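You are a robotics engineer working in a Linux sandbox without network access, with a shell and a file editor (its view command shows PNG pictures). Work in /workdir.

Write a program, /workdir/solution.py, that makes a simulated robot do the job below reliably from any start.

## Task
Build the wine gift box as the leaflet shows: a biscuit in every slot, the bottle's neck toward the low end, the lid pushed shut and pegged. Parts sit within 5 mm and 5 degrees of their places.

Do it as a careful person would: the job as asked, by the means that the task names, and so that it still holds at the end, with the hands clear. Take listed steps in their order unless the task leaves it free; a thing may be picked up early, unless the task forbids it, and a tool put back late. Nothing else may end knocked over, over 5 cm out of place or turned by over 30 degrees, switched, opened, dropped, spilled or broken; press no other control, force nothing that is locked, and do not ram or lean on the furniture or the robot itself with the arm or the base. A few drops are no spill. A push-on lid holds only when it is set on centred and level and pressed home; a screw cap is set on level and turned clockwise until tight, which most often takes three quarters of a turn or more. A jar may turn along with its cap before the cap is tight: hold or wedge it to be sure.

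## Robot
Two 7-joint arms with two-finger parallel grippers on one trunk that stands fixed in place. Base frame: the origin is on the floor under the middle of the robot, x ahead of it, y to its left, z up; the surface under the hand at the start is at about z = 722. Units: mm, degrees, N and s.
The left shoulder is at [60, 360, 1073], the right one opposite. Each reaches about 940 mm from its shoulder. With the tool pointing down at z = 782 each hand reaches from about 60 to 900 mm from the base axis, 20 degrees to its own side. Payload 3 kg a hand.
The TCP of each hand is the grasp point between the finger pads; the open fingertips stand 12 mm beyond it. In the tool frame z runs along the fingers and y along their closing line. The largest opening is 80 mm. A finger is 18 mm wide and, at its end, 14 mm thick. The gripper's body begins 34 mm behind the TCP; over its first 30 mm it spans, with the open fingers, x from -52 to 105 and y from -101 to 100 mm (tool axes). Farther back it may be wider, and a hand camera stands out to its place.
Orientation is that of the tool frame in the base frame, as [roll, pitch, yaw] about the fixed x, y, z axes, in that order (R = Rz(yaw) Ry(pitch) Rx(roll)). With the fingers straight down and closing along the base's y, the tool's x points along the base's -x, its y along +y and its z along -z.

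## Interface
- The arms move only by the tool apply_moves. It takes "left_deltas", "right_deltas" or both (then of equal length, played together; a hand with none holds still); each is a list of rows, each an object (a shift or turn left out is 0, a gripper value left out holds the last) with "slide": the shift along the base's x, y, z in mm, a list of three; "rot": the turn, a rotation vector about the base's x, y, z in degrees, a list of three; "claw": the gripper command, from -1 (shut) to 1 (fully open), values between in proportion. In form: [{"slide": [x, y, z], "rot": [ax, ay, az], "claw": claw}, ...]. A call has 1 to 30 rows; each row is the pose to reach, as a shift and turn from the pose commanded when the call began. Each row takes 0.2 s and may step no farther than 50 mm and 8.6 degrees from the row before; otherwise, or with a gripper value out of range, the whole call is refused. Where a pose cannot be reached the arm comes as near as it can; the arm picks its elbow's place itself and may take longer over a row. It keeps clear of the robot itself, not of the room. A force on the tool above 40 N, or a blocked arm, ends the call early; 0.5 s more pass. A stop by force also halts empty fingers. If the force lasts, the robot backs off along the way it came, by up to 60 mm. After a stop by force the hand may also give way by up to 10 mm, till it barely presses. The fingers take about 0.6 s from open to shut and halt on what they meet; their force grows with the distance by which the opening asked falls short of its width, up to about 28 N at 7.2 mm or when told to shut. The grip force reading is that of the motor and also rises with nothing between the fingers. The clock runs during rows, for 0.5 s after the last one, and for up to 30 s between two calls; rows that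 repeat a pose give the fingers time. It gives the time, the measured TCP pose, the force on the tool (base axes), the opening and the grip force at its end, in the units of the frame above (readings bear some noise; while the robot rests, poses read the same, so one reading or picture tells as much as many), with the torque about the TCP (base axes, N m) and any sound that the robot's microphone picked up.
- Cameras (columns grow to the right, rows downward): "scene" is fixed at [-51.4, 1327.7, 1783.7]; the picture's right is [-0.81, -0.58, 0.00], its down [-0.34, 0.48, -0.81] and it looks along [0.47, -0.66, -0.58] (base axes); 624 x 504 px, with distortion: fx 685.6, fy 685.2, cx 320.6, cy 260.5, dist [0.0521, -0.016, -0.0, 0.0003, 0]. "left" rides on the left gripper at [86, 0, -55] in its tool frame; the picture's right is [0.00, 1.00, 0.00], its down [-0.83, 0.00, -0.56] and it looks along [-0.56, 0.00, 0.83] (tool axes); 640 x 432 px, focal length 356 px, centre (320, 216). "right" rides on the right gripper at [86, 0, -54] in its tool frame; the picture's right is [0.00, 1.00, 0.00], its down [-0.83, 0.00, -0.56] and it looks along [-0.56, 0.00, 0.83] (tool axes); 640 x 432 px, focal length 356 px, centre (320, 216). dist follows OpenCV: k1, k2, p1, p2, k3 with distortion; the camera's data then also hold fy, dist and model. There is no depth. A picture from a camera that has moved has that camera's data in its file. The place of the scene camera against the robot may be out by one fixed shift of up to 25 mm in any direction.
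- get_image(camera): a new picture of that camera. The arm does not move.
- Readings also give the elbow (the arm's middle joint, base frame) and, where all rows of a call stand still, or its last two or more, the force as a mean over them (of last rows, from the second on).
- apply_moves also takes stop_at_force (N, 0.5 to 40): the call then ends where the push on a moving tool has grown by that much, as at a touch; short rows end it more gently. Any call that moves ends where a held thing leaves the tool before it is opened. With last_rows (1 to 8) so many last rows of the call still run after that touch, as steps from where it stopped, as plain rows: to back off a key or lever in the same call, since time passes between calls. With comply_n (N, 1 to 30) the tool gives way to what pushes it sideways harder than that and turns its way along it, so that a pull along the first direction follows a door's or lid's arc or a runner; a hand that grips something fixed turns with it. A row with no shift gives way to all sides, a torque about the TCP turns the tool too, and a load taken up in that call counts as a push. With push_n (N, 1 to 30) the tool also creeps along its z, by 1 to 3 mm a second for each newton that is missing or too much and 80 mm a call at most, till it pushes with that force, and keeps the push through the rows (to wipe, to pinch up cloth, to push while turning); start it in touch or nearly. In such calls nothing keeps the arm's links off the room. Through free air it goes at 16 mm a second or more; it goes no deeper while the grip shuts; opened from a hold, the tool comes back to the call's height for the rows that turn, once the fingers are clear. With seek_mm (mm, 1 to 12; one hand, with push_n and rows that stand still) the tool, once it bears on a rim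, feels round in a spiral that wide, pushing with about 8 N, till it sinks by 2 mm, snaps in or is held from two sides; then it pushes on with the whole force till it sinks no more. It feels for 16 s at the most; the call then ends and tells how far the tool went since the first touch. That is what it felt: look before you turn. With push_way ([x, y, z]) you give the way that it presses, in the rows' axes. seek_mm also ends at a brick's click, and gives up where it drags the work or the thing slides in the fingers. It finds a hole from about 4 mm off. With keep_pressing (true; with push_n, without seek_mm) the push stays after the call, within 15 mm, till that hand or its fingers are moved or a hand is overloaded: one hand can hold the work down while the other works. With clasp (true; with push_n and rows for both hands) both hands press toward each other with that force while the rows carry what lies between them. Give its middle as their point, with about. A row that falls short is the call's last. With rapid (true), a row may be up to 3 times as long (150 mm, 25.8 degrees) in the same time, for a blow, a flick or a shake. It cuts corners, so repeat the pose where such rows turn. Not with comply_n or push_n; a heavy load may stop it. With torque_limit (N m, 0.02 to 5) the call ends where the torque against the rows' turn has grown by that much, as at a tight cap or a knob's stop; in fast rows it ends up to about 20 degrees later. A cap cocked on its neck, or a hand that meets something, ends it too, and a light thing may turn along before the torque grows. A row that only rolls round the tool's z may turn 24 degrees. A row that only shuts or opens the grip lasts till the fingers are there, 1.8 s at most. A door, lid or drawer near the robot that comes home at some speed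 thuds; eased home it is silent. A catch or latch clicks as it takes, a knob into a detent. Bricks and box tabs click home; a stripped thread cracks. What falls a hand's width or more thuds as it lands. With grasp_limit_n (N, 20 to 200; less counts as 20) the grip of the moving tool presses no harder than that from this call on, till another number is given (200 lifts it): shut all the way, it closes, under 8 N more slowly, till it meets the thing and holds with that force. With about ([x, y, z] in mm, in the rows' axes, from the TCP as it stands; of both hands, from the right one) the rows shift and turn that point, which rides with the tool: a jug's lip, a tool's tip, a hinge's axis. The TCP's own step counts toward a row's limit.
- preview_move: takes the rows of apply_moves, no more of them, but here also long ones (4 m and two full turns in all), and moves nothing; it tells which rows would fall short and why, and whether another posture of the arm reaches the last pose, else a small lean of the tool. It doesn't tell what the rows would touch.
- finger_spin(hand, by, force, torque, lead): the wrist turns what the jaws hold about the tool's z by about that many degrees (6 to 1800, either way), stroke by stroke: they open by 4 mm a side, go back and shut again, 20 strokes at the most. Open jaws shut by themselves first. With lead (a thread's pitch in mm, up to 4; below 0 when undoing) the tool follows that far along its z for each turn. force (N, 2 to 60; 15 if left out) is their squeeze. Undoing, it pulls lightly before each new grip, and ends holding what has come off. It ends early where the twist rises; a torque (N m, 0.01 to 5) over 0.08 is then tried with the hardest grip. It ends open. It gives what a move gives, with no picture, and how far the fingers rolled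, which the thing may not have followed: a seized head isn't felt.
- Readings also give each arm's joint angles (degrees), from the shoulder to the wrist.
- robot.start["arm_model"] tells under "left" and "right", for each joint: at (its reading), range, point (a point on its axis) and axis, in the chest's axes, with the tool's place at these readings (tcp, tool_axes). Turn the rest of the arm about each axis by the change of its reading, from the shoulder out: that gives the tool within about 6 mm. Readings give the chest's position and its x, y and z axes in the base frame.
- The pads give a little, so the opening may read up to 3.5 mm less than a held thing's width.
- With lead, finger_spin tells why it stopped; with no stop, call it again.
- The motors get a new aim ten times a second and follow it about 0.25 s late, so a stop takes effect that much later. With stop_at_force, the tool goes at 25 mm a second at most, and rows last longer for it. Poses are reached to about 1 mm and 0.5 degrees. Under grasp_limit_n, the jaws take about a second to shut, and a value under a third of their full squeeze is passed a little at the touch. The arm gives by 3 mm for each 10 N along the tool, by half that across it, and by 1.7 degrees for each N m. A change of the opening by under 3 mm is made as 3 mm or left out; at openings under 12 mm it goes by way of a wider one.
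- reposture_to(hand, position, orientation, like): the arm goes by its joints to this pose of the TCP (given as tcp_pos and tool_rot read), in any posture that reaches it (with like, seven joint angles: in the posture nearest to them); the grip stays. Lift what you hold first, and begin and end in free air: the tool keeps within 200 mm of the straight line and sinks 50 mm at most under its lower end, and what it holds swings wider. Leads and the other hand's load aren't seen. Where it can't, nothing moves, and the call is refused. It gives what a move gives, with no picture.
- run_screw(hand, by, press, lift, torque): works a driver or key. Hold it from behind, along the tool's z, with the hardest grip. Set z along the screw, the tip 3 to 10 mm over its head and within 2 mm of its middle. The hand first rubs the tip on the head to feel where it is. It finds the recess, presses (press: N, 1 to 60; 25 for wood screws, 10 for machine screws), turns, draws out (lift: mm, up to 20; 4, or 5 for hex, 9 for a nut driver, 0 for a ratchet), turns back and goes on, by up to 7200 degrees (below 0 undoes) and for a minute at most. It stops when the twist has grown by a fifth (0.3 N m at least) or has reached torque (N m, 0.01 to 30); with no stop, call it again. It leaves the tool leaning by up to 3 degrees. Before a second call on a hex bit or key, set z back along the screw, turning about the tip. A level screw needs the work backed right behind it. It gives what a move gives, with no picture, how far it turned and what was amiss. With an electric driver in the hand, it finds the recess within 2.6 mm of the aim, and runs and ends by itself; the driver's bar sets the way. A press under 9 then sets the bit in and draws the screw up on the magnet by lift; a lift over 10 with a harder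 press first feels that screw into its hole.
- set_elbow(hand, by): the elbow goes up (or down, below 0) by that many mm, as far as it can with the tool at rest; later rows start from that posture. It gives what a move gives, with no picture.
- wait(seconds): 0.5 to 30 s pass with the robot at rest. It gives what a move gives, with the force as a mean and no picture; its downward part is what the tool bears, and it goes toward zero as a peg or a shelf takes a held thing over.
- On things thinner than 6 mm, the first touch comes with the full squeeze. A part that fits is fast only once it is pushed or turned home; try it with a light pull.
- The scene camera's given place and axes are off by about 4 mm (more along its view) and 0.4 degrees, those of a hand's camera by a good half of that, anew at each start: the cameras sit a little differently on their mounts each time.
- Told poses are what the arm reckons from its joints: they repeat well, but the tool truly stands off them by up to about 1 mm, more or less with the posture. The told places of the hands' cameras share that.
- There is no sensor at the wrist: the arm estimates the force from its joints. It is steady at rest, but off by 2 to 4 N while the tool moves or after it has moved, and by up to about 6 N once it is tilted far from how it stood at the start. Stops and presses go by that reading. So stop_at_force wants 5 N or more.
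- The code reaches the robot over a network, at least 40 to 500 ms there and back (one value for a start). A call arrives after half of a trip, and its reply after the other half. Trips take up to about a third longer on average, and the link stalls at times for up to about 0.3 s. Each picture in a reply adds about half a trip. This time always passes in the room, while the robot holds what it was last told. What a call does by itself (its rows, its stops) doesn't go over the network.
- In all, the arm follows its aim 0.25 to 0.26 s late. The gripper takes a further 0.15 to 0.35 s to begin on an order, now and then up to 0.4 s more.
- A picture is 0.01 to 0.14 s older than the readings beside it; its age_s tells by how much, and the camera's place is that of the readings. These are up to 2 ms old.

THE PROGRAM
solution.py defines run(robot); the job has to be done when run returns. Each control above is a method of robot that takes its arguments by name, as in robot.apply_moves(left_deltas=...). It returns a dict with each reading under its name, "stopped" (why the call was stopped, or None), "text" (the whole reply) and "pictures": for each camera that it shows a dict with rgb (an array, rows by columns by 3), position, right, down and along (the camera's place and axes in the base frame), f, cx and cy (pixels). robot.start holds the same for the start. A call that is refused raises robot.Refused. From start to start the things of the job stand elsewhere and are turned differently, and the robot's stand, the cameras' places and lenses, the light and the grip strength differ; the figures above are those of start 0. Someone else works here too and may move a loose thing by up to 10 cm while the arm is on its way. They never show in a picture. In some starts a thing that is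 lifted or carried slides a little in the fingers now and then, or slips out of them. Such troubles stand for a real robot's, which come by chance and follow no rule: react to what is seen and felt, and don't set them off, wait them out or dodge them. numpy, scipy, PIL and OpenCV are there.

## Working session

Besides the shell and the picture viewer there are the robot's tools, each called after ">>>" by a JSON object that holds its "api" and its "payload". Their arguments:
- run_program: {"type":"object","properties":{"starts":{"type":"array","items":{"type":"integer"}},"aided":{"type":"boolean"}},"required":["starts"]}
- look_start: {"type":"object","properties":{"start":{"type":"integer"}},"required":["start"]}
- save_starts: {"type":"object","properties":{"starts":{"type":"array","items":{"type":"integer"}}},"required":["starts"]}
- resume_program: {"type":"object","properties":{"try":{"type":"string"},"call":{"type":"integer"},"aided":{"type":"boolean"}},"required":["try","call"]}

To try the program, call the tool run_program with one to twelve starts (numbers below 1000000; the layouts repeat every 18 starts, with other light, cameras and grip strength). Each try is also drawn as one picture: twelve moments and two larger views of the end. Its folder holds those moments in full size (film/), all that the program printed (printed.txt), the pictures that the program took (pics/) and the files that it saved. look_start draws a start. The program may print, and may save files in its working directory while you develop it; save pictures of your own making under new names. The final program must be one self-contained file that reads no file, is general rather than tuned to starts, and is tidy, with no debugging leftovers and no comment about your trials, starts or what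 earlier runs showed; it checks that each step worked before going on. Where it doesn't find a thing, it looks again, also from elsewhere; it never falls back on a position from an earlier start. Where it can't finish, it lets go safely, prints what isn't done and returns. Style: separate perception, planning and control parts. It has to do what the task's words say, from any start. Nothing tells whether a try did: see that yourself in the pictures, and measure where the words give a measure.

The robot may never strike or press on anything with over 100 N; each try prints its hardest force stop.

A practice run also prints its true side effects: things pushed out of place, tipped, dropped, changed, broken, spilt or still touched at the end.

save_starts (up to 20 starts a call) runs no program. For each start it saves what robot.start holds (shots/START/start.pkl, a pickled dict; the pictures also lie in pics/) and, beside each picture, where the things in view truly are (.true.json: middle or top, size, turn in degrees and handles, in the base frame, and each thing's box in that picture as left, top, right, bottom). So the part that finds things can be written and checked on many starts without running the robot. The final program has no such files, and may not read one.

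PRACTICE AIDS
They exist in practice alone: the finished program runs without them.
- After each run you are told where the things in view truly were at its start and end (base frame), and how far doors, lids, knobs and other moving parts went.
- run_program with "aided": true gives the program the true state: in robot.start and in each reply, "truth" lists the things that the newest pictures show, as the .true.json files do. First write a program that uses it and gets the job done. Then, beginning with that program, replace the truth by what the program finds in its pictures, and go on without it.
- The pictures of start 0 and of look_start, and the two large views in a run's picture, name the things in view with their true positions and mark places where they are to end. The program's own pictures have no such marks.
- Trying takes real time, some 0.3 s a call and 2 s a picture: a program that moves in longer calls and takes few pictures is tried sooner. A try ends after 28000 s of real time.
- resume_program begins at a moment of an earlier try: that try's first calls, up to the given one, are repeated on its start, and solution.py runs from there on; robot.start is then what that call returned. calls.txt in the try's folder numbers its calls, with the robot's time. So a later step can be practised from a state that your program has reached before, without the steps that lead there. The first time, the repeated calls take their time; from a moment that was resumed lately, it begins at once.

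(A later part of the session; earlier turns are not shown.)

```bash
cd /workdir; cat src/d_plan.py
```

```text
# ======================================================================================
# Planning: the kit, where each part belongs, and how a hand gets there
# ======================================================================================

TABLE_Z = 722.0
DOWN = pose(roll=180, yaw=180)
WRIST_YAWS = (-190.0, 100.0)
LEANS = (0, -12, 12, -25, 25, -33, 33, 42)
SHOULDERS = {"left": np.array([60.0, 360.0, 1073.0]), "right": np.array([60.0, -360.0, 1073.0])}
ARM_LENGTH, WRIST_BEHIND, WRIST_ASIDE = 713.0, 207.0, 88.0
SHELF_ROWS = (480, 550, 620, 690)       # on the table, along the board's y
LOWEST_IN_BOX = 59.5            # the tool's height when the hand's body is just over the rim
LID_X, LID_STARTED = 7.7, 118.0     # its place when shut, and how deep the right hand feeds it


def tool_pose(x=0.0, y=0.0, z=0.0, yaw=0.0, lean=0.0):
    """Fingers down; at yaw 0 the camera is on the robot's side, and a positive lean raises it."""
    return pose(x, y, z, pitch=lean, yaw=yaw) @ DOWN


def tool_yaw(tool):
    """The tool's yaw, counted round the middle of the wrist's range."""
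    return wrapped(heading(tool @ pose(yaw=90)) - 90 - np.mean(WRIST_YAWS)) + np.mean(WRIST_YAWS)


def within_reach(arm, tool):
    """Whether the wrist is near enough to the shoulder, and within its range of turning."""
    shoulder = place(inv(tool), SHOULDERS[arm])
    stretch = np.hypot(shoulder[2] + WRIST_BEHIND, norm(shoulder[:2]) - WRIST_ASIDE)
    return stretch < ARM_LENGTH and WRIST_YAWS[0] < tool_yaw(tool) < WRIST_YAWS[1]


def leaned(grip, lean, back=5.0):
    """A grip turned about a point of the pads this far behind the fingertips, which come no lower than before."""
    rise = back * np.cos(np.radians(lean)) + 9 * abs(np.sin(np.radians(lean))) - back
    return moved(grip @ pose(z=12 - back, pitch=lean) @ pose(z=back - 12), rise * Z)


def viewpoint(mount, target, bearing, elevation, distance):
    """The tool's pose from which its camera looks along the bearing and down at a point."""
    tool = tool_pose(yaw=bearing, lean=elevation - 61)
    sight = pose(pitch=elevation, yaw=bearing)[:3, 0]
    return moved(tool, target - distance * sight - (tool @ mount)[:3, 3])


def headroom(points, bodies, margin):
    """How high the points are over the table and over all that stands under them, or within the margin of that."""
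    room = points[:, 2].min() - TABLE_Z
    for shape, frame in bodies:
        local = place(inv(frame), points)
        for _, low, high in shape.blocks:
            over = ((local[:, :2] > low[:2] - margin) & (local[:, :2] < high[:2] + margin)).all(1)
            if over.any():
                room = min(room, local[over, 2].min() - high[2])
    return room


def is_free(arm, tool, hull, bodies, margin):
    """Whether the arm reaches a pose in which the hull, given in the tool's frame, touches nothing."""
    return within_reach(arm, tool) and headroom(place(tool, hull), bodies, margin) > 0.8


def crossing(start, goal):
    """Poses from one to the other that keep the wrist within its range."""
    if abs(tool_yaw(goal) - tool_yaw(start)) < 150:
        return [start, goal]
    return [start, tool_pose(*(start[:3, 3] + goal[:3, 3]) / 2, (tool_yaw(start) + tool_yaw(goal)) / 2), goal]


def route(hull, start, goal, bodies, clearance):
    """Poses that lead up, across and down, so that the hull, given in the tool's frame, passes over all bodies."""
    across = crossing(at_height(start, 0), at_height(goal, 0))
    height = 0.0
    for first, last in zip(across, across[1:]):
        step = difference(first, last)
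        for share in np.linspace(0, 1, 2 + int(norm(step[:3]) / 16 + norm(step[3:]) / 5)):
            height = max(height, clearance - headroom(place(moved(first, share * step), hull), bodies, 10.0))
    path = [start, *crossing(*(at_height(end, max(height, end[2, 3])) for end in (start, goal))), goal]
    return [frame for last, frame in zip(path, path[1:]) if norm(difference(last, frame)) > 0.01] or [goal]


@dataclass(eq=False)
class Place:
    """Where a part is put. It meets a rim or slot at each gate, a height over its final one."""
    base: object                # the part that it is put on
    frame: np.ndarray
    gates: tuple = ()
    release: float = 0.0        # the height at which the hand can go no deeper and lets go
    watched: bool = True        # by the other hand's camera, too
    snug: float = 0.0           # the shift across the part that takes up its play
    swing: float = 0.0          # how far the part is turned for each mm that it dodges along itself
    tolerance: float = 4.0


@dataclass
class Stance:
    """One way for a part to rest, and how it then looks and is taken."""
    shape: Shape
    grip: np.ndarray = None     # the tool's pose, in the part's frame
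    width: float = 0.0          # between the fingers
    turns: tuple = (0,)         # the turns about z that leave it the same
    upright: np.ndarray = None  # of a fallen part, the frame that it has when it stands
    leeway: tuple = (-5 * Z, -10 * Z)       # shifts of the tool, in its own axes, that still give a grip


@dataclass(eq=False)
class Part:
    name: str
    home: np.ndarray            # its holder, in the board's frame
    stances: list               # standing, and fallen over if it can be stood up again
    seat: Place = None
    clearance: float = 28.0     # kept under it while it is carried
    pace: float = 65.0          # slow enough for it to stay upright if it should slip out
    easing: float = 10.0        # how far the fingers open to let it go
    frame: np.ndarray = None    # where it is thought to be
    fallen: bool = False
    seated: bool = False

    stance = property(lambda self: self.stances[self.fallen])
    shape = property(lambda self: self.stance.shape)
    width = property(lambda self: self.stance.width)
    opening = property(lambda self: min(self.width + (14 if self.width < 12 else 22), 80))
    letting_go = property(lambda self: self.width + self.easing)

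    def alike(self, frame, other):
        """The pose that the part could as well be said to have, and that is turned least from the other."""
        frames = (frame @ pose(yaw=turn) for turn in self.stance.turns)
        return min(frames, key=lambda one: norm(offset(other, one)[3:]))


class Kit:
    """The parts, in the leaflet's order, and what is known of them."""

    def __init__(self):
        both = (0, 180)
        self.board = Part("board", pose(), [Stance(BOARD)])
        self.bottom = box = Part("bottom", pose(75, 0, BOTTOM_THICKNESS, yaw=-90), [Stance(BOTTOM, turns=both)])
        slots = [(SIDE_SLOT_X, SIDE_Y, 180), (END_X, 0, 90), (SIDE_SLOT_X, -SIDE_Y, 0),
                 (-SIDE_SLOT_X, SIDE_Y, 180), (-END_X, 0, 90), (-SIDE_SLOT_X, -SIDE_Y, 180)]
        stances = [Stance(BISCUIT, tool_pose(z=15), 4, both),
                   Stance(FALLEN_BISCUIT, tool_pose(z=11.3), 56, both, pose(0, 0, 0, -90, 0, 90), (5 * X, -2.5 * X))]
        self.biscuits = [
            Part(f"biscuit {k + 1}", pose(-50, 34 * k - 55, 15.2), stances,
                 Place(box, pose(x, y, -1, yaw=yaw), (SLOT_DEPTH,), watched=False), clearance=9, pace=45)
            for k, (x, y, yaw) in enumerate(slots)]
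        self.sides = [
            Part(name, pose(0, home), [Stance(SIDE, tool_pose(0, -1.25, 80), 17.5)],
                 Place(box, seat, (BISCUIT_Z,), snug=-1.1, swing=0.4, tolerance=7), clearance=38)
            for name, home, seat in (("far side", 250.3, pose(0, SIDE_Y, yaw=180)),
                                     ("near side", 195.3, pose(0, -SIDE_Y)))]
        self.ends = [
            Part(name, pose(75 * way, 308), [Stance(shape, tool_pose(z=height), 15, both)],
                 Place(box, pose(END_X * way, yaw=90), (RIM_Z, BISCUIT_Z)))
            for name, shape, way, height in (("tall end", TALL_END, -1, 84), ("low end", LOW_END, 1, 68))]
        self.yokes = [
            Part(name, pose(75 * way, 365), [Stance(shape, tool_pose(x, 0, height), 9, both)],
                 Place(box, pose(YOKE_X * way, yaw=90), (RIM_Z, RIM_Z - EAR_Z), LOWEST_IN_BOX - height))
            for name, shape, way, x, height in (("body yoke", BODY_YOKE, -1, -33, 41),
                                                ("neck yoke", NECK_YOKE, 1, -28, 57))]
        self.bottle = Part("bottle", pose(0, -215, 35), [Stance(BOTTLE, tool_pose(-42, 0, 8), 57)],
                           Place(box, pose(1.5, 0, 40.4), (78,), 34), easing=2.5)
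        self.lid = Part("lid", pose(0, -335, 14), [Stance(LID, tool_pose(66, 0, 21), 18)],
                        Place(box, pose(LID_X, 0, GROOVE_Z[0])))
        stances = [Stance(PEG, tool_pose(z=31), 15.8, (0, -30, 30, -60, 60, -90, 90, -120, -150, 180)),
                   Stance(FALLEN_PEG, tool_pose(z=5.6), 15.8, upright=pose(PEG_HEAD, pitch=-90))]
        self.peg = Part("peg", pose(*PEG_HOLE, RACK_HEIGHT - PIN_LENGTH), stances,
                        Place(box, pose(END_X, 0, GROOVE_Z[0] + 6 - PIN_LENGTH, yaw=90), (PIN_LENGTH,)), clearance=14)
        self.peg_holder = Place(self.board, self.peg.home, (PIN_LENGTH,), watched=False)
        self.lid_started = Place(box, pose(HALF_LENGTH + LID_HALF_LENGTH - LID_STARTED, 0, GROOVE_Z[0]), tolerance=25)
        self.plates = [*self.sides, *self.ends, *self.yokes]
        self.order = [*self.biscuits, *self.plates, self.bottle, self.lid, self.peg]
        self.parts = [self.board, self.bottom, *self.order]

    def as_delivered(self):
        """The board with all parts in their holders, as one shape."""
        return Group([(part.shape, part.home) for part in self.parts if part is not self.peg], np.eye(4))

    def lay_out(self, board):
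        for part in self.parts[:-1]:
            part.frame = board @ part.home

    def joined(self, base):
        """A part and all that is seated on it."""
        return [base] + [part for part in self.order if part.seated and part.seat.base is base]

    def assembly(self, base, firm=False):
        """A part with all that is seated on it as one shape, and the bodies that are left.

        The firm shape of the box leaves out all that can creep along it.
        """
        members = [base, *self.ends, *self.sides] if firm else self.joined(base)
        shapes = [part.shape.lengthwise() if firm and part in self.sides else part.shape for part in members]
        return Group(zip(shapes, (part.frame for part in members)), base.frame), self.bodies(*members)

    def relocate(self, base, frame):
        change = frame @ inv(base.frame)
        for part in self.joined(base):
            part.frame = change @ part.frame

    def bodies(self, *without):
        return [(part.shape, part.frame) for part in self.parts if part not in without and part.frame is not None]

    def surfaces(self):
        """The heights of the table, the board, and the rack and bottom on it."""
        board = self.board.frame[2, 3]
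        return board - BOARD_THICKNESS, board, board + (RACK_HEIGHT + BOTTOM_THICKNESS) / 2

    def resting_poses(self, views, whole, shape, middle, others):
        """The likely poses round a point of a whole that rests on this shape, on a surface or on the low holders."""
        return [guess for z in self.surfaces()
                for guess in candidates(views, whole, np.r_[middle[:2], z + shape.foot], 140, 2.5, 20)
                if -4 < headroom(place(guess, shape.hull()), others, -2.5) < 20]

    def walls(self, x, z):
        """The points of the far and the near side's inner faces at this place along the box, in the box's frame."""
        return [place(inv(self.bottom.frame) @ side.frame, (x * side.seat.frame[0, 0], 7.5, z)) for side in self.sides]

    def target(self, part, where, rise=0.0):
        """The part's pose at a height over its place; between the sides it is centred on them as they stand."""
        frame = moved(where.frame, rise * Z)
        if where is part.seat and part in (*self.ends, *self.yokes):
            far, near = self.walls(frame[0, 3], np.clip(rise + EAR_Z, 0, RIM_Z))
            frame[1, 3] = (far[1] + near[1]) / 2
            if part in self.yokes:
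                frame = pose((far[0] + near[0]) / 2, *frame[1:3, 3], yaw=np.degrees(np.arctan2(*(far - near)[1::-1])))
        return where.base.frame @ frame

    def misfit(self, part, where):
        """The shift and turn by which a part is off its place."""
        goal = self.target(part, where)
        return offset(goal, part.alike(part.frame, goal))

    def in_place(self, part, where):
        shift, turn = np.split(self.misfit(part, where), 2)
        return norm(shift) < where.tolerance and norm(turn[:2] if part is self.peg else turn) < 4.5

    def heights(self, part, where):
        """How high over its place each end of the part's foot is."""
        reach = min(part.shape.hull()[:, 0].max(), SIDE_SLOT_X)
        return place(inv(self.target(part, where)) @ part.frame, [reach * X, -reach * X])[:, 2]

    def settle(self, part, where):
        """Notes that a part is in its place. Once seated, only a side has room to stand elsewhere along the box."""
        part.seated = where is part.seat
        free = (part in self.sides, 0, 0, 0, 0, 0) if part.seated else (1, 1, 0, 0, 0, 1)
        part.frame = self.target(part, where) @ nudge(self.misfit(part, where) * free)

    def flush(self, way):
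        """Notes that the sides, with the yokes in them, stand out no longer at the tall end (-1) or the low end (1)."""
        for side, wall in zip(self.sides, self.walls(0, 0)):
            side.frame = moved(side.frame, -way * max(way * wall[0], 0) * self.bottom.frame[:3, 0])
        for yoke in self.yokes:
            if yoke.seated:
                self.settle(yoke, yoke.seat)

    def shelf(self, part, resting):
        """Where a part that was taken from a resting pose is set down for the time being."""
        frame = inv(self.board.frame) @ resting
        if part in self.plates:
            rows = [pose(-45, y, -BOARD_THICKNESS, yaw=180 * round(heading(frame) / 180)) for y in SHELF_ROWS]
            taken = place(inv(self.board.frame), [other[:3, 3] for _, other in self.bodies(part)])
            frame = max(rows, key=lambda row: (np.abs(taken - row[:3, 3])[:, :2] > (165, 45)).any(1).all())
        elif part is self.peg:
            frame = pose(-130, 10, part.shape.foot, yaw=heading(frame))
        return Place(self.board, frame, watched=False, tolerance=15)

    def perches(self, part):
        """Places on top of the sides where a fallen part can be stood up: only so high can the hand lie level."""
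        height = RIM_Z + part.stances[0].shape.foot
        return [Place(side, pose(x, -1, height, yaw=yaw) @ inv(part.stance.upright), watched=False)
                for side, x, yaw in product(self.sides, (-40, 40, -125, 125), (0, 90, 180, 270))]

    def grips(self, arm, part, places, *without):
        """The grips with which the hand touches nothing else, here or at one of the places, the best first.

        Each comes with its place and with the part's pose, named so that the grip is the same at the place.
        The last ones are off the best spot, or leave it to the sense of touch whether there is room.
        """
        taking, leaving = hand_shape(part.opening).hull(), hand_shape(part.letting_go).hull()
        bodies, turns, margin = self.bodies(part, *without), part.stance.turns, -0.5 if part is self.bottle else 1.5
        flips = (0, 180) if len(turns) == 1 else (0,)
        for shift, slack, lean, turn, flip in product((0 * Z, *part.stance.leeway), (0, 3), LEANS, turns, flips):
            grip = leaned(part.stance.grip @ pose(yaw=flip), lean, 10 if part.fallen else 5) @ pose(*shift)
            if is_free(arm, moved(part.frame @ pose(yaw=turn) @ grip, slack * Z), taking, bodies, 1.5):
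                for where, spin in product(places, turns):
                    goal = moved(where.base.frame @ where.frame, (where.release + slack) * Z)
                    if is_free(arm, goal @ pose(yaw=spin) @ grip, leaving, bodies, margin):
                        yield where, part.frame @ pose(yaw=turn - spin), pose(yaw=spin) @ grip

    def hindrances(self, arm, part, where):
        """The loose parts that have to be set aside, and can be, before the hand has room to take this part."""
        places = self.perches(part) if part.fallen else [where]
        loose = [other for other in self.plates if other is not part and not other.seated]
        best = next(self.grips(arm, part, places, *loose), None)
        if best is None or any(self.grips(arm, part, places)):
            return []
        hand = place(best[1] @ best[2], hand_shape(part.opening).hull())
        return [other for other in loose if headroom(hand, [(other.shape, other.frame)], 1.5) < 0.8
                and any(self.grips("left", other, [self.shelf(other, other.frame)]))]

    def peg_in_the_way(self):
        """Whether the peg stands so near the bottom that it hinders the work or is shut in by the finished box."""
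        finished = deepcopy(self)
        finished.bottom.frame = moved(self.bottom.frame, self.pull())
        finished.parts = [finished.board, *finished.sides, finished.peg]
        for side in finished.sides:
            side.frame = finished.target(side, side.seat)
        beside = np.abs(place(inv(self.bottom.frame), self.peg.frame[:3, 3])[:2]) - (HALF_LENGTH, HALF_WIDTH)
        return beside.max() < 50 or not any(finished.grips("left", finished.peg, [finished.peg.seat]))

    def pull(self):
        """The shift that brings the bottom up to the biscuit rack, where the arm reaches all its slots."""
        return self.board.frame[:3, 0] * (52.5 - place(inv(self.board.frame), self.bottom.frame[:3, 3])[0])
```

```bash
cd /workdir; cat src/e_hand.py src/f_eyes.py
```

```text
# ======================================================================================
# Control: one hand
# ======================================================================================

ROW_TIME, ROWS_PER_CALL = 0.2, 30
LAG_NOISE = np.array([0.8, 0.8, 1.2, 0.25, 0.25, 0.25])
ALONG_PADS = np.array([1, 0, 1, 0, 1, 0])       # the shifts and the turn that a part can make between the pads


class Trouble(Exception):
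    """The job cannot go on."""


class Mishap(Trouble):
    """A step went wrong in a way that another try may mend."""


class Hand:
    """Moves one hand. It keeps the pose that it has commanded, tool, and the one that the arm reports, actual."""

    def __init__(self, robot, name):
        self.robot, self.name = robot, name
        self.load = None            # the part in the fingers
        self.hold = np.eye(4)       # its pose in the tool's frame
        self.taken_from = None      # its pose before that
        self.reading = robot.start
        self.tool = self.actual
        self.mount = inv(self.tool) @ camera_pose(robot.start["pictures"][name])

    def note(self, reply):
        self.reading = {**self.reading, **reply}
        if self.load:
            self.load.frame = self.actual @ self.hold

    @property
    def actual(self):
        return pose(*self.reading[self.name + "_tcp_pos"], *self.reading[self.name + "_tool_rot"])

    @property
    def eased(self):
        """The commanded pose, shifted as far as the hand is held off it."""
        lag = difference(self.tool, self.actual)[:3]
        return moved(self.tool, lag - np.clip(lag, -0.6, 0.6))

    @property
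    def gap(self):
        return self.reading[self.name + "_finger_gap"]

    def hull(self, gap=0.0):
        """Points on the hand and on its load, in the tool's frame."""
        points = hand_shape(max(gap, self.gap)).hull()
        return np.r_[points, place(self.hold, self.load.shape.hull())] if self.load else points

    def rows(self, frames):
        rows, turn = [], np.zeros(3)
        for frame in frames:
            shift, rot = np.split(difference(self.tool, frame), 2)
            turn = min((rot, rot - 360 * unit(rot)), key=lambda option: norm(option - turn))
            rows.append({"slide": shift.tolist(), "rot": turn.tolist()})
        return rows

    def reaches(self, goals):
        """Whether the arm can follow these poses, with a little to spare."""
        rows = self.rows([moved(goal, 4 * X) for goal in goals])
        return "fall short" not in self.robot.preview_move(**{self.name + "_deltas": rows})["text"]

    def play(self, frames, gap=None, **options):
        """Runs one call through these poses; returns whether the hand got to the last."""
        rows = self.rows(frames)
        if gap is not None:
            rows[0]["claw"] = float(np.clip(gap / 40 - 1, -1, 1))
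        self.note(self.robot.apply_moves(**{self.name + "_deltas": rows}, **options))
        text, step = self.reading["text"], difference(self.tool, frames[-1])
        arrived = not self.reading["stopped"] and "out of reach" not in text
        if arrived:
            self.tool = frames[-1]
        elif "row's line" in text and norm(step[3:]) < 0.5:
            way = unit(step[:3])
            self.tool = moved(self.tool, way * (difference(self.tool, self.actual)[:3] @ way))
        else:
            self.tool = self.actual
        trace(self, rows, options)  #D
        if self.load and self.gap < max(0.4 * self.load.width, self.load.width - 6):
            part, self.load = self.load, None
            part.frame = levelled(part.frame)
            raise Mishap(f"the {part.name} slipped out of the fingers")
        return arrived

    def follow(self, goals, speed=200.0, turn=40.0, rest=0, gap=None, **options):
        """Moves through the poses on straight lines; returns whether the hand got to the last."""
        path = [self.tool]
        for goal in goals:
            start = path[-1]
            step = difference(start, goal)
            count = int(np.ceil(max(norm(step[:3]) / speed, norm(step[3:]) / turn, 1e-3) / ROW_TIME))
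            paces = np.r_[0.3, 0.7, np.ones(count - 2), 0.7, 0.3] if count > 2 else np.ones(count)
            path += [moved(start, share * step) for share in np.cumsum(paces) / paces.sum()]
        path += path[-1:] * rest
        return all(self.play(path[first:first + ROWS_PER_CALL], gap if first == 1 else None, **options)
                   for first in range(1, len(path), ROWS_PER_CALL))

    def move(self, *goals, **options):
        """Moves through free air."""
        if not self.follow(goals, **options):
            raise Mishap(f"the {self.name} hand was stopped: {self.reading['stopped'] or 'out of reach'}")
        lag = difference(self.tool, self.actual)
        self.tool = moved(self.tool, lag - np.clip(lag, -LAG_NOISE, LAG_NOISE))

    def rise(self, height, speed=70.0):
        self.move(moved(self.tool, height * Z), speed=speed, rest=1)

    def touch(self, goal, speed, force, via=()):
        """Moves slowly till the force is met; returns how far the hand stays short of the goal."""
        way = unit(difference(self.tool, goal)[:3])
        self.follow([*via, goal], speed=speed, turn=8.0, stop_at_force=force)
        return difference(self.actual, goal)[:3] @ way

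    def steer(self, point, goal):
        """Shifts the hand till, by the readings, a point that rides with the tool is at the goal."""
        for _ in range(4):
            miss = goal - place(self.actual, point)
            if norm(miss) < 0.45:
                break
            self.move(moved(self.tool, miss), speed=20, rest=2)

    def open(self, gap):
        self.load = None
        self.play([self.tool], gap)

    def close_on(self, part, grip):
        """Shuts the fingers, which centre a part between their pads; returns whether they hold it."""
        any(self.play([self.tool], 0.0) for _ in range(3))
        self.play([self.tool] * 2)
        if -3.6 <= self.gap - part.width <= 1.5 and self.gap > 0.45 * part.width:
            self.load, self.taken_from = part, part.frame
            self.hold = nudge(offset(self.actual, part.frame @ grip) * ALONG_PADS) @ inv(grip)
        return self.load is part

    def picture(self):
        self.note(self.robot.get_image(camera=self.name))
        return self.reading["pictures"][self.name]


# ======================================================================================
# Control: both arms, and looking with their cameras
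# ======================================================================================

RESTS = {"left": tool_pose(480, 420, 1000), "right": tool_pose(480, -300, 1000, yaw=30)}
OVERVIEWS = [tool_pose(x, y, 1030, lean=12) for x, y in ((640, 450), (640, 30), (640, 240), (590, -110), (640, 680))]
MOUTH_VIEWS = [tool_pose(55, 0, 140, 0, -10), tool_pose(90, -50, 140, 90, -10)]     # in the box's frame
END_VIEWS = [tool_pose(114, 0, 135, 180), tool_pose(150, -10, 135, 125)]
CALIBRATION_VIEWS = [(0, 70, 230), (0, 56, 170), (0, 35, 200), (45, 60, 190), (85, 60, 190), (85, 80, 200),
                     (-45, 60, 190), (-90, 40, 200), (-90, 65, 190), (-150, 75, 220)]


class Arms:
    """Moves the hands over the kit and keeps what is known of the kit up to date."""

    def __init__(self, robot):
        self.left, self.right = Hand(robot, "left"), Hand(robot, "right")
        self.kit = Kit()

    def path(self, hand, start, goal, gap=0.0):
        clearance = hand.load.clearance if hand.load else 14.0
        return route(hand.hull(gap), start, goal, self.kit.bodies(hand.load), clearance)

    def travel(self, hand, goal, gap=None):
        pace = dict(speed=hand.load.pace, turn=25) if hand.load else {}
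        hand.move(*self.path(hand, hand.tool, goal, gap or 0.0), gap=gap, rest=2, **pace)

    def retire(self, hand):
        if norm(difference(hand.tool, RESTS[hand.name])) > 10:
            self.travel(hand, RESTS[hand.name])

    def face(self, hand, target, bearing, elevation, distance):
        """Turns a camera on a point; returns whether the arm reaches so far."""
        goal = viewpoint(hand.mount, target, bearing, elevation, distance)
        goal = moved(goal, Z * max(0, 15 - headroom(place(goal, hand.hull(80)), self.kit.bodies(hand.load), 10)))
        if not (within_reach(hand.name, goal) and hand.reaches(self.path(hand, hand.tool, goal))):
            return False
        self.travel(hand, goal, gap=None if hand.load else 80)
        return True

    def look(self, hand):
        picture = hand.picture()
        keep(self, hand, picture)  #D
        hands = [(hand_shape(each.gap, margin=2), each.actual) for each in (self.left, self.right)]
        return View(picture, hand.actual, hand.mount, hands)

    def look_round(self, target, distance):
        """Pictures of a point by the left camera, from one side after another."""
        bearing = np.degrees(np.arctan2(*(target - SHOULDERS["left"])[1::-1]))
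        for turn, elevations in ((0, (65, 45)), (50, (60, 45)), (-50, (60, 45)), (90, (75,)), (-90, (75,))):
            if any(self.face(self.left, target, bearing + turn, elevation, distance) for elevation in elevations):
                yield self.look(self.left)

    def survey(self):
        """Finds the board, the bottom and the peg, and calibrates the left camera on the bottom."""
        kit, hand = self.kit, self.left
        self.retire(self.right)
        views, delivered = [], kit.as_delivered()
        for goal in OVERVIEWS:
            hand.move(at_height(hand.tool, max(hand.tool[2, 3], 1000)), goal, rest=2)
            views.append(self.look(hand))
            if len(views) > 1:
                middle = np.array([650, 150, TABLE_Z + BOARD_THICKNESS])
                guesses = candidates(views, delivered, middle, 400, 5, 2, tops_only=True)
                fit = best_fit(views, delivered, guesses, (10, 10, 10, 0, 0, 2))
                show("kit", fit)  #D
                if fit.good(0.45, 200):
                    break
        else:
            raise Trouble("the parts board was not found")
        kit.lay_out(fit.frame)
        if not self.refit(kit.bottom, views, (8, 8, 6, 0, 0, 3)):
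            self.find(kit.bottom)
        views += self.calibrate()
        for view in views:
            view.mount = hand.mount
        bottom = kit.bottom.frame
        kit.lay_out(fit_shape(views, delivered, fit.frame, (10, 10, 10, 0, 0, 1)).frame)
        kit.bottom.frame = bottom
        log("board", v6(kit.board.frame), "bottom", v6(bottom), "mount", v6(hand.mount))  #D
        self.find_peg(views)
        self.calibrate_right()

    def calibrate(self):
        bottom, hand = self.kit.bottom, self.left
        middle = bottom.frame[:3, 3] - 20 * X
        views = [self.look(hand) for angles in CALIBRATION_VIEWS if self.face(hand, middle, *angles)]
        for spread in ((10, 10, 10, 0.6, 0.6, 2), (2, 2, 2, 0.3, 0.3, 0.5)):
            fits = [fit_shape([view], BOTTOM, bottom.frame, spread, self.kit.bodies(bottom)) for view in views]
            fits = [fit for fit in fits if fit.good(0.6, 30)]
            if len(fits) < 5:
                raise Trouble("the bottom was not seen well enough")
            hand.mount, bottom.frame = calibrate(hand.mount, fits)
            for view in views:
                view.mount = hand.mount
        for fit in fits: show("cal", fit, bottom.frame)  #D
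        return views

    def calibrate_right(self):
        """Finds the right camera's mount from a picture of the bottom."""
        hand, bottom = self.right, self.kit.bottom
        self.retire(self.left)
        for bearing, elevation in ((55, 45), (35, 55), (75, 45)):
            if self.face(hand, bottom.frame[:3, 3], bearing, elevation, 260):
                view = self.look(hand)
                if self.register(view, bottom, 10):
                    hand.mount = view.mount
                    return self.retire(hand)
        raise Trouble("the right camera does not see the bottom")

    def refit(self, part, views, spread, support=0.45, firm=False):
        """Fits a part, with all that is seated on it, near where it is thought to be; returns whether it is there."""
        whole, others = self.kit.assembly(part, firm)
        fit = fit_shape(views, whole, part.frame, spread, others)
        show(part.name, fit, part.frame); truth(part.name.split()[-1])  #D
        if fit.good(support):
            self.kit.relocate(part, fit.frame)
        return fit.good(support)

    def recognise(self, base, view):
        """Fits the bottom or the board to one view, farther off as well if it is not seen clearly near by."""
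        near, far = (5, 5, 1.5, 0, 0, 2), (25, 25, 1.5, 0, 0, 6)
        return any(self.refit(base, [view], *terms) for terms in ((near, 0.6), (far, 0.6), (near, 0.45)))

    def refit_sides(self, views, along=3.0):
        for side in self.kit.sides:
            self.refit(side, views, (along, 1, 0.5, 1.5, 0.2, 0.5))

    def register(self, view, base, spread, firm=False):
        """Corrects a view's camera so that it sees the base where that is thought to be."""
        whole, others = self.kit.assembly(base, firm)
        fit = fit_shape([view], whole, base.frame, (spread, spread, spread, 0.6, 0.6, 0.6), others)
        show("register", fit, base.frame)  #D
        if fit.good(0.4, 25):
            view.mount = inv(view.tool) @ base.frame @ inv(fit.frame) @ view.camera
        return fit.good(0.4, 25)

    def search(self, views, part, middle, hints):
        """For each of a part's stances its best fit round a point, or at one of the hinted poses."""
        kit = self.kit
        whole, others = kit.assembly(part)
        if part in kit.biscuits:
            surfaces = [*kit.surfaces(), *(hint[2, 3] - BISCUIT.foot for hint in hints)]
            known = [other.frame for other in kit.biscuits if other is not part]
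            return biscuit_fits(views, middle, surfaces, known, others)
        resting = kit.resting_poses(views, whole, part.shape, middle, others)
        leaning = [hint @ pose(roll=roll) for hint in hints for roll in (0, -11, 11)]
        return [max(best_fit(views, whole, resting, (4, 4, 4, 3, 2, 4), others),
                    best_fit(views, whole, leaning, (6, 6, 4, 6, 3, 3), others), key=merit)]

    def find(self, part, hints=()):
        """Looks for a part that is not where it was thought to be: round there, and then round each hinted pose."""
        kit, hints = self.kit, [part.frame, *hints]
        self.retire(self.right)
        if part is kit.peg:
            return self.find_peg([], hints)
        part.fallen = False
        for middle in (hint[:3, 3] for hint in hints):
            views = []
            for view in self.look_round(np.r_[middle[:2], kit.surfaces()[2]], 290):
                views.append(view)
                fits = self.search(views, part, middle, hints) if len(views) > 1 else [Fit(part.frame)]
                for fit in fits * (len(views) > 1): show("find " + part.name, fit)  #D
                if len(views) > 1: truth(part.name.split()[-1])  #D
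                fit = max(fits, key=merit)
                if fit.good(0.6, 16) or fit.good(0.35 if part is kit.bottom else 0.5, 150):
                    part.fallen = fit is not fits[0]
                    return kit.relocate(part, part.alike(fit.frame, part.frame))
        raise Trouble(f"the {part.name} was not found")

    def red_places(self, views):
        """The points where these views, and then new overviews, show something of the peg's colour."""
        kit, hand = self.kit, self.left
        for goal in [None, *OVERVIEWS]:
            if goal is not None:
                self.travel(hand, goal, gap=80)
                views = [self.look(hand)]
            spots = [spot for view in views for spot in red_spots(view, kit.board.frame[2, 3] + PEG_HEAD)
                     if not view.hidden(spot[None], [(BOTTLE, kit.bottle.frame)])[0]]
            while spots:
                spot = max(spots, key=lambda one: sum(norm(one - other) < 20 for other in spots))
                yield np.median([other for other in spots if norm(spot - other) < 20], axis=0)
                spots = [other for other in spots if norm(spot - other) >= 20]

    def find_peg(self, views, hints=()):
        """Looks for the peg under each hinted pose and then wherever its colour shows; measures it from near by."""
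        kit, peg = self.kit, self.kit.peg
        others, points = kit.bodies(peg), [hint[:3, 3] for hint in hints]
        under = [point - headroom(point[None], others, 0) * Z for point in points]
        surfaces = [*kit.surfaces(), *(point[2] for point in (*points, *under))]
        for middle in chain(under, self.red_places(views)):
            standing, lying = peg_fits(list(islice(self.look_round(middle, 170), 2)), middle, surfaces, others)
            show("peg", standing); show("peg lying", lying); truth("peg")  #D
            fit = max(standing, lying, key=merit)
            if fit.good(0.55, 12):
                peg.frame, peg.fallen = fit.frame, fit is lying
                return
        raise Trouble("the peg was not found")

    def see_box(self, tools):
        """Measures the box and its sides from these poses of the left hand, in the box's frame; returns the views."""
        kit, hand = self.kit, self.left
        goals, views = [kit.bottom.frame @ tool for tool in tools], []
        for goal in sorted(goals, key=lambda tool: norm(difference(hand.tool, tool))):
            self.travel(hand, goal, gap=80)
            views.append(self.look(hand))
        (whole, others), near = kit.assembly(kit.bottom), (6, 5, 1.5, 0, 0, 2)
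        along = [kit.bottom.frame @ pose(x) for x in range(-40, 41, 20)]
        dragged = best_fit(views, whole, along, (12, *near[1:]), others)
        if dragged.good() and merit(dragged) > 1.25 * merit(fit_shape(views, whole, kit.bottom.frame, near, others)):
            show("DRAGGED", dragged, kit.bottom.frame)  #D
            kit.relocate(kit.bottom, dragged.frame)
        if not self.refit(kit.bottom, views, near, firm=True):
            self.find(kit.bottom)
        views = [view for view in views if self.register(view, kit.bottom, 2, firm=True)]
        self.refit_sides(views, along=6)
        return views

    def see_lid(self):
        """Measures the lid at the mouth of its grooves, or part of the way in."""
        kit, lid = self.kit, self.kit.lid
        views, tilted = self.see_box(MOUTH_VIEWS), [lid.frame @ pose(pitch=pitch) for pitch in (0, -4, 4, -8)]
        fit = track(views, LID, lid.frame, (5, 5, 5, 1, 1.5, 1.5), tilted, (12, 6, 10, 1, 3, 2), kit.bodies(lid),
                    pose(-LID_HALF_LENGTH, 0, 6))
        show("lid", fit, lid.frame); truth("lid"); log("   lid in box", offset(kit.target(lid, lid.seat), fit.frame))  #D
        if not fit.good(0.45):
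            raise Mishap("the lid is not seen")
        lid.frame = fit.frame

    def see_shut_lid(self):
        """Measures how far the lid stands out over the low end."""
        kit, lid = self.kit, self.kit.lid
        views = self.see_box(END_VIEWS)
        lid.frame = kit.target(lid, lid.seat) @ pose(kit.misfit(lid, lid.seat)[0])
        if not self.refit(lid, views, (20, 1.5, 0.3, 0, 0, 0.4), 0.35):
            self.see_lid()
        log("   lid in box", offset(kit.target(lid, lid.seat), lid.frame))  #D

    def brace(self, way):
        """Pushes the sides flush with the open left fingers, at the tall end (-1) or the low end (1), and stays."""
        kit, hand = self.kit, self.left
        flush = kit.bottom.frame @ tool_pose(way * (HALF_LENGTH + 9.3), 0, 72, 90 + 90 * way)
        beside = flush @ pose(12)
        self.travel(hand, moved(beside, 40 * Z), gap=80)
        if hand.touch(beside, 25, 12) < 3 and hand.touch(flush, 12, 12) < 1.5:
            kit.flush(way)

    def unbrace(self):
        self.left.move(self.left.tool @ pose(6), moved(self.left.tool @ pose(6), 45 * Z), speed=50)
```

```bash
cd /workdir; cat src/g_fitting.py
```

```text
# ======================================================================================
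# Control: fitting a held part
# ======================================================================================

HOVER, PAST_GATE = 5.0, 5.0
EAR_SLIDE = [(-2.5, 1.7, 6), (0.7, 1.7, 6), (2.5, -1.7, 6), (4, 0.3, 5), (7, 0, 0)]     # depth, shift aside, tilt
DODGES = [(0, 0), *((0.27 * np.sqrt(k) * np.cos(2.4 * k), 0.27 * np.sqrt(k) * np.sin(2.4 * k)) for k in range(24))]


class Insertion:
    """Takes the part in a hand to its place and lowers it in, past each rim or slot, measuring as it goes."""

    def __init__(self, arms, hand, where):
        self.arms, self.kit, self.hand, self.part, self.where = arms, arms.kit, hand, hand.load, where
        self.anchor = None      # the base's pose, as seen from over the place
        self.watched = False    # whether the right camera looks on
        self.sight = None       # that camera's pose in the base's frame
        self.smooth = True      # whether the part went all the way down

    def run(self):
        """Returns whether the part is seen in its place afterwards."""
        if self.where.gates:
            self.approach()
            for gate in self.where.gates:
                self.pass_gate(gate)
            self.let_go()
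        else:
            self.set_down()
        seen = self.see_result()
        for _ in range(2):
            if seen and self.part in self.kit.yokes and self.kit.heights(self.part, self.where).max() > 4:
                self.press_down()
                seen = self.see_result()
        self.arms.retire(self.arms.right)
        return seen and self.smooth and self.kit.in_place(self.part, self.where)

    def tool_at(self, rise, dodge=(0, 0)):
        dodged = pose(*dodge, yaw=self.where.swing * dodge[0])
        return self.kit.target(self.part, self.where, rise) @ dodged @ inv(self.hand.hold)

    def lowest(self):
        """The height over its place down to which the hand can take the part."""
        points = place(self.tool_at(0), hand_shape(self.part.letting_go).hull())
        return max(self.where.release, 1 - headroom(points, self.kit.bodies(self.part), -1.5))

    def set_down(self):
        """Lowers the part by feel onto a surface."""
        self.arms.travel(self.hand, self.tool_at(self.part.clearance))
        self.hand.touch(self.tool_at(-3), 20, 8)
        self.let_go()

    def let_go(self):
        self.hand.open(self.part.letting_go)
        self.part.frame = self.kit.target(self.part, self.where)
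        self.hand.rise(50 + self.where.release)

    @property
    def blind(self):
        """Whether the held part hides its place from the hand's own camera."""
        return self.hand.load is self.kit.bottle

    def approach(self):
        """Brings the part over its place, which is looked for anew if it has been moved."""
        arms, base = self.arms, self.where.base
        for _ in range(3):
            arms.travel(self.hand, self.tool_at(self.where.gates[0] + self.part.clearance))
            if self.blind or arms.recognise(base, arms.look(self.hand)):
                self.anchor = base.frame
                if self.where.watched:
                    self.post_watch()
                if self.part in self.kit.sides:
                    self.sight_along()
                if not self.blind or self.sight is not None:
                    return
            arms.find(base)
        raise Mishap(f"the place of the {self.part.name} is not seen")

    def post_watch(self):
        """Points the right camera at the face of the part."""
        target = self.kit.target(self.part, self.where, self.where.gates[0] / 2 + 10)[:3, 3]
        across = heading(self.hand.tool @ DOWN)
        bearing = min((wrapped(across + turn) for turn in (-90, 90)), key=lambda angle: abs(angle - 55))
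        bearing += np.clip(55 - bearing, -12, 55)
        self.watched = any(self.arms.face(self.arms.right, target, bearing + turn, 24, distance)
                           for distance in (290, 340) for turn in (0, -15))
        self.watch()

    def sight_along(self):
        """Measures how a long part is turned about the tool's axis, which the hand's own camera sees best."""
        hand, part, pads = self.hand, self.part, inv(self.hand.hold)
        view = self.arms.look(hand)
        fit = fit_shape([view], part.shape, part.frame, (0, 1, 0, 0, 0, 0.8), self.kit.bodies(part), pads)
        log("   sighted", offset(hand.actual, fit.frame @ pads), f"{fit.matched:.0f}/{fit.visible}")  #D
        if fit.good(0.4):
            hand.hold = pose(yaw=np.clip(offset(hand.actual, fit.frame @ pads)[5], -0.5, 0.5)) @ hand.hold

    def pass_gate(self, gate):
        """Tries the measured aim and then small dodges round it; from the last gate the part goes on down."""
        for dodge in DODGES:
            self.aim(gate + HOVER, dodge)
            if self.lowest() > gate - PAST_GATE:
                raise Mishap(f"the {self.part.name} has slid too far in the fingers")
            if self.gets_past(gate, dodge) and (gate != self.where.gates[-1] or self.gets_home(dodge)):
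                return
        raise Mishap(f"the {self.part.name} does not go in")

    def shift_to(self, goal):
        """Goes up first, or down last and by feel."""
        hand = self.hand
        sinking = hand.tool[2, 3] > goal[2, 3] + 1.5
        level = (hand.tool if sinking else goal)[2, 3]
        hand.move(at_height(hand.tool, level), at_height(goal, level), speed=30, turn=15, rest=1)
        if sinking:
            hand.touch(goal, 25, 8)

    def aim(self, rise, dodge):
        self.shift_to(self.tool_at(rise, dodge))
        for _ in range(3):
            self.watch()
            miss = difference(self.hand.tool, self.tool_at(rise, dodge))
            log("   miss", miss)  #D
            self.shift_to(self.tool_at(rise, dodge))
            if norm(miss) < 3:
                break

    def gets_past(self, gate, dodge):
        """A part that is caught either stops the hand or turns between the fingers."""
        if self.part in self.kit.yokes and gate < RIM_Z:
            short = self.slide_ears_in(gate, dodge)
        else:
            short = self.hand.touch(self.tool_at(gate - PAST_GATE, dodge), 12, 8)
        at = offset(self.kit.target(self.part, self.where, gate), self.part.frame)  #D
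        if short < 2.5 and self.watched:
            self.watch()
        through = short < 2.5 and self.kit.heights(self.part, self.where).max() < gate - 2
        log("   attempt", self.part.name.replace(" ", "_"), gate, int(through), *at.round(2), round(short, 1), *(self.kit.heights(self.part, self.where) - gate).round(1), *np.round(dodge, 2), *np.round([(lambda f, n: f[1] - n[1])(*self.kit.walls(self.where.frame[0, 3], 90))] if self.kit.sides[1].seated else [0], 2))  #D
        return through

    def slide_ears_in(self, gate, dodge):
        """Dips one edge of a yoke's ears into the grooves and slides it along till the other edge drops in, too."""
        def tool_at(depth, aside, tilt):
            ears = self.kit.target(self.part, self.where, gate - depth) @ pose(dodge[0], dodge[1] + aside, EAR_Z, tilt)
            return ears @ pose(z=-EAR_Z) @ inv(self.hand.hold)

        self.hand.move(tool_at(*EAR_SLIDE[0]), speed=20, turn=12, rest=1)
        *via, goal = (tool_at(*stage) for stage in EAR_SLIDE[1:])
        return self.hand.touch(goal, 4, 13, via)

    def gets_home(self, dodge):
        goal = self.tool_at(self.lowest() or -1.5, np.add(dodge, (0, self.where.snug)))
        short = self.hand.touch(goal, 15, 8)
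        log("   short", round(short, 1), "lowest", round(self.lowest(), 1))  #D
        self.smooth = short < 4.5
        return self.smooth or not self.watched

    def press_down(self):
        """Presses the shut fingers on the higher horn of a yoke that has jammed in its grooves."""
        kit, hand = self.kit, self.hand
        horn = 35 * np.sign(np.subtract(*kit.heights(self.part, self.where)))
        goal = kit.target(self.part, self.where) @ tool_pose(horn, 0, LOWEST_IN_BOX)
        goal = min((goal, goal @ pose(yaw=180)), key=lambda tool: norm(difference(hand.tool, tool)))
        hand.move(at_height(goal, hand.tool[2, 3]), speed=60, gap=0, rest=3)
        hand.touch(goal, 25, 10)
        hand.rise(50 + self.where.release)
        hand.open(self.part.letting_go)

    def see_base(self):
        """Measures what the part is put on; returns the pictures, the right camera's last."""
        arms, base = self.arms, self.where.base
        views = [arms.look(arms.left)]
        self.kit.relocate(base, self.anchor)
        if not self.blind and not arms.refit(base, views, (1.5, 1.5, 0.5, 0, 0, 0.5), 0.6):
            arms.refit(base, views, (5, 5, 1.5, 0, 0, 2), 0.7)
            self.anchor = base.frame
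        if self.watched:
            view = arms.look(arms.right)
            if self.sight is not None:
                view.mount = inv(view.tool) @ base.frame @ self.sight
            if (self.sight is not None and arms.register(view, base, 1.2)) or arms.register(view, base, 3.5):
                self.sight = inv(base.frame) @ view.camera
                views.append(view)
        return views

    def watch(self):
        """Measures the held part against its place. Between the pads it may slide and turn, but not move aside."""
        kit, hand, part, base = self.kit, self.hand, self.part, self.where.base
        views, others, pads = self.see_base(), kit.bodies(part), inv(hand.hold)
        if part in (*kit.ends, *kit.yokes):
            self.arms.refit_sides(views)
        if len(views) == 1:
            fit = fit_shape(views, part.shape, part.frame, (1.5, 0, 1, 0, 0.5, 0), others, pads)
        else:
            pitches = () if part is kit.peg else (0, -8, 8, -16, 16)    # too little of it shows for a wide search
            turned = [hand.actual @ pose(pitch=pitch) @ hand.hold for pitch in pitches]
            fit = track(views, part.shape, part.frame, (3, 0, 3, 0, 4, 0), turned, (12, 0, 14, 0, 5, 0), others, pads)
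        log("   held", offset(hand.actual, fit.frame @ pads), f"{fit.matched:.0f}/{fit.visible}"); truth(part.name.split()[-1])  #D
        if fit.good(0.4):
            part.frame, hand.hold = fit.frame, inv(hand.actual) @ fit.frame
        fit = fit_shape(views[1:], part.shape, part.frame, (1.5, 1, 1.5, 0, 0, 0), others, inv(hand.hold))
        if fit.good(0.6):
            aside = offset(hand.actual, fit.frame @ inv(hand.hold))[1]
            log("   aside", round(aside, 2))  #D
            kit.relocate(base, moved(base.frame, -aside * hand.actual[:3, 1]))

    def see_result(self):
        """Measures where the part has come to rest; returns whether it is seen there."""
        kit, part = self.kit, self.part
        views = self.see_base() if self.where.gates else [self.arms.look(self.hand)]
        goal = kit.target(part, self.where)
        spread = np.array([4, 3, 4, 2, 2, 2 * (part is not kit.peg)])
        jammed = [goal @ pose(z=9, pitch=pitch) for pitch in (-5, 0, 5) if part in kit.yokes]
        fit = track(views, part.shape, goal, 0.4 * spread, [goal, *jammed], 1.5 * spread, kit.bodies(part))
        show("seated " + part.name, fit, goal); truth(part.name.split()[-1])  #D
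        part.frame = fit.frame if fit.good(0.4, 6) else goal
        return fit.good(0.4, 6)


class LidFeed:
    """Feeds the lid in the right hand into the sides' grooves, while the left hand backs the sides."""

    def __init__(self, arms, hand, where):
        self.arms, self.kit, self.hand, self.where = arms, arms.kit, hand, where

    def lid_at(self, depth, dodge=(0, 0)):
        """The lid's pose with its front edge this far past the sides' ends."""
        far, near = self.kit.walls(HALF_LENGTH, GROOVE_Z[0])
        x = max(far[0], near[0]) + LID_HALF_LENGTH - depth
        return self.kit.bottom.frame @ pose(x, (far[1] + near[1]) / 2 + dodge[0], GROOVE_Z[0] + 0.6 + dodge[1])

    def run(self):
        """Returns whether the lid is seen in its grooves afterwards."""
        arms, hand, lid = self.arms, self.hand, self.kit.lid
        arms.travel(hand, self.lid_at(-20) @ inv(hand.hold))
        for _ in range(4):
            self.aim()
            arms.brace(-1)
            fed = any(self.enter(dodge) for dodge in DODGES[:9]) and self.slide(LID_STARTED) < 18
            if not fed:
                self.slide(-8)
            arms.unbrace()
            if fed:
                arms.retire(arms.left)
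                hand.open(lid.opening)
                hand.rise(50)
                arms.retire(hand)
                arms.see_lid()
                return self.kit.in_place(lid, self.where)
        self.slide(-30)
        raise Mishap("the lid does not go into its grooves")

    def aim(self):
        hand = self.hand
        for _ in range(3):
            self.arms.see_lid()
            hand.hold = inv(hand.actual) @ self.kit.lid.frame
            goal = self.lid_at(-8) @ inv(hand.hold)
            miss = difference(hand.tool, goal)
            log("   miss", miss)  #D
            hand.move(goal, speed=20, turn=5, rest=2)
            if norm(miss) < 2.5:
                break

    def enter(self, dodge):
        """One try at the mouth of the grooves; the lid is drawn back if it meets anything."""
        hand, front = self.hand, -LID_HALF_LENGTH * X
        outward = self.kit.bottom.frame[:3, 0]
        hand.steer(place(hand.hold, front), place(self.lid_at(-2, dodge), front))
        outside = hand.tool
        log("   lid attempt", place(inv(self.lid_at(0)) @ self.kit.lid.frame, front) - front, offset(self.lid_at(0), self.kit.lid.frame)[3:])  #D
        if hand.touch(moved(outside, -14 * outward), 10, 8) < 3:
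            return True
        hand.move(moved(outside, 3 * outward), speed=30, rest=2)
        return False

    def slide(self, depth):
        """Slides the lid bit by bit, giving way to the grooves each time; returns how far it stays from this depth."""
        hand, lid = self.hand, self.kit.lid
        for _ in range(8):
            rest = offset(lid.frame, self.lid_at(depth))[0]
            if abs(rest) < 3:
                break
            hand.touch(moved(hand.eased, np.clip(rest, -27, 27) * self.kit.bottom.frame[:3, 0]), 25, 12)
        return abs(offset(lid.frame, self.lid_at(depth))[0])
```

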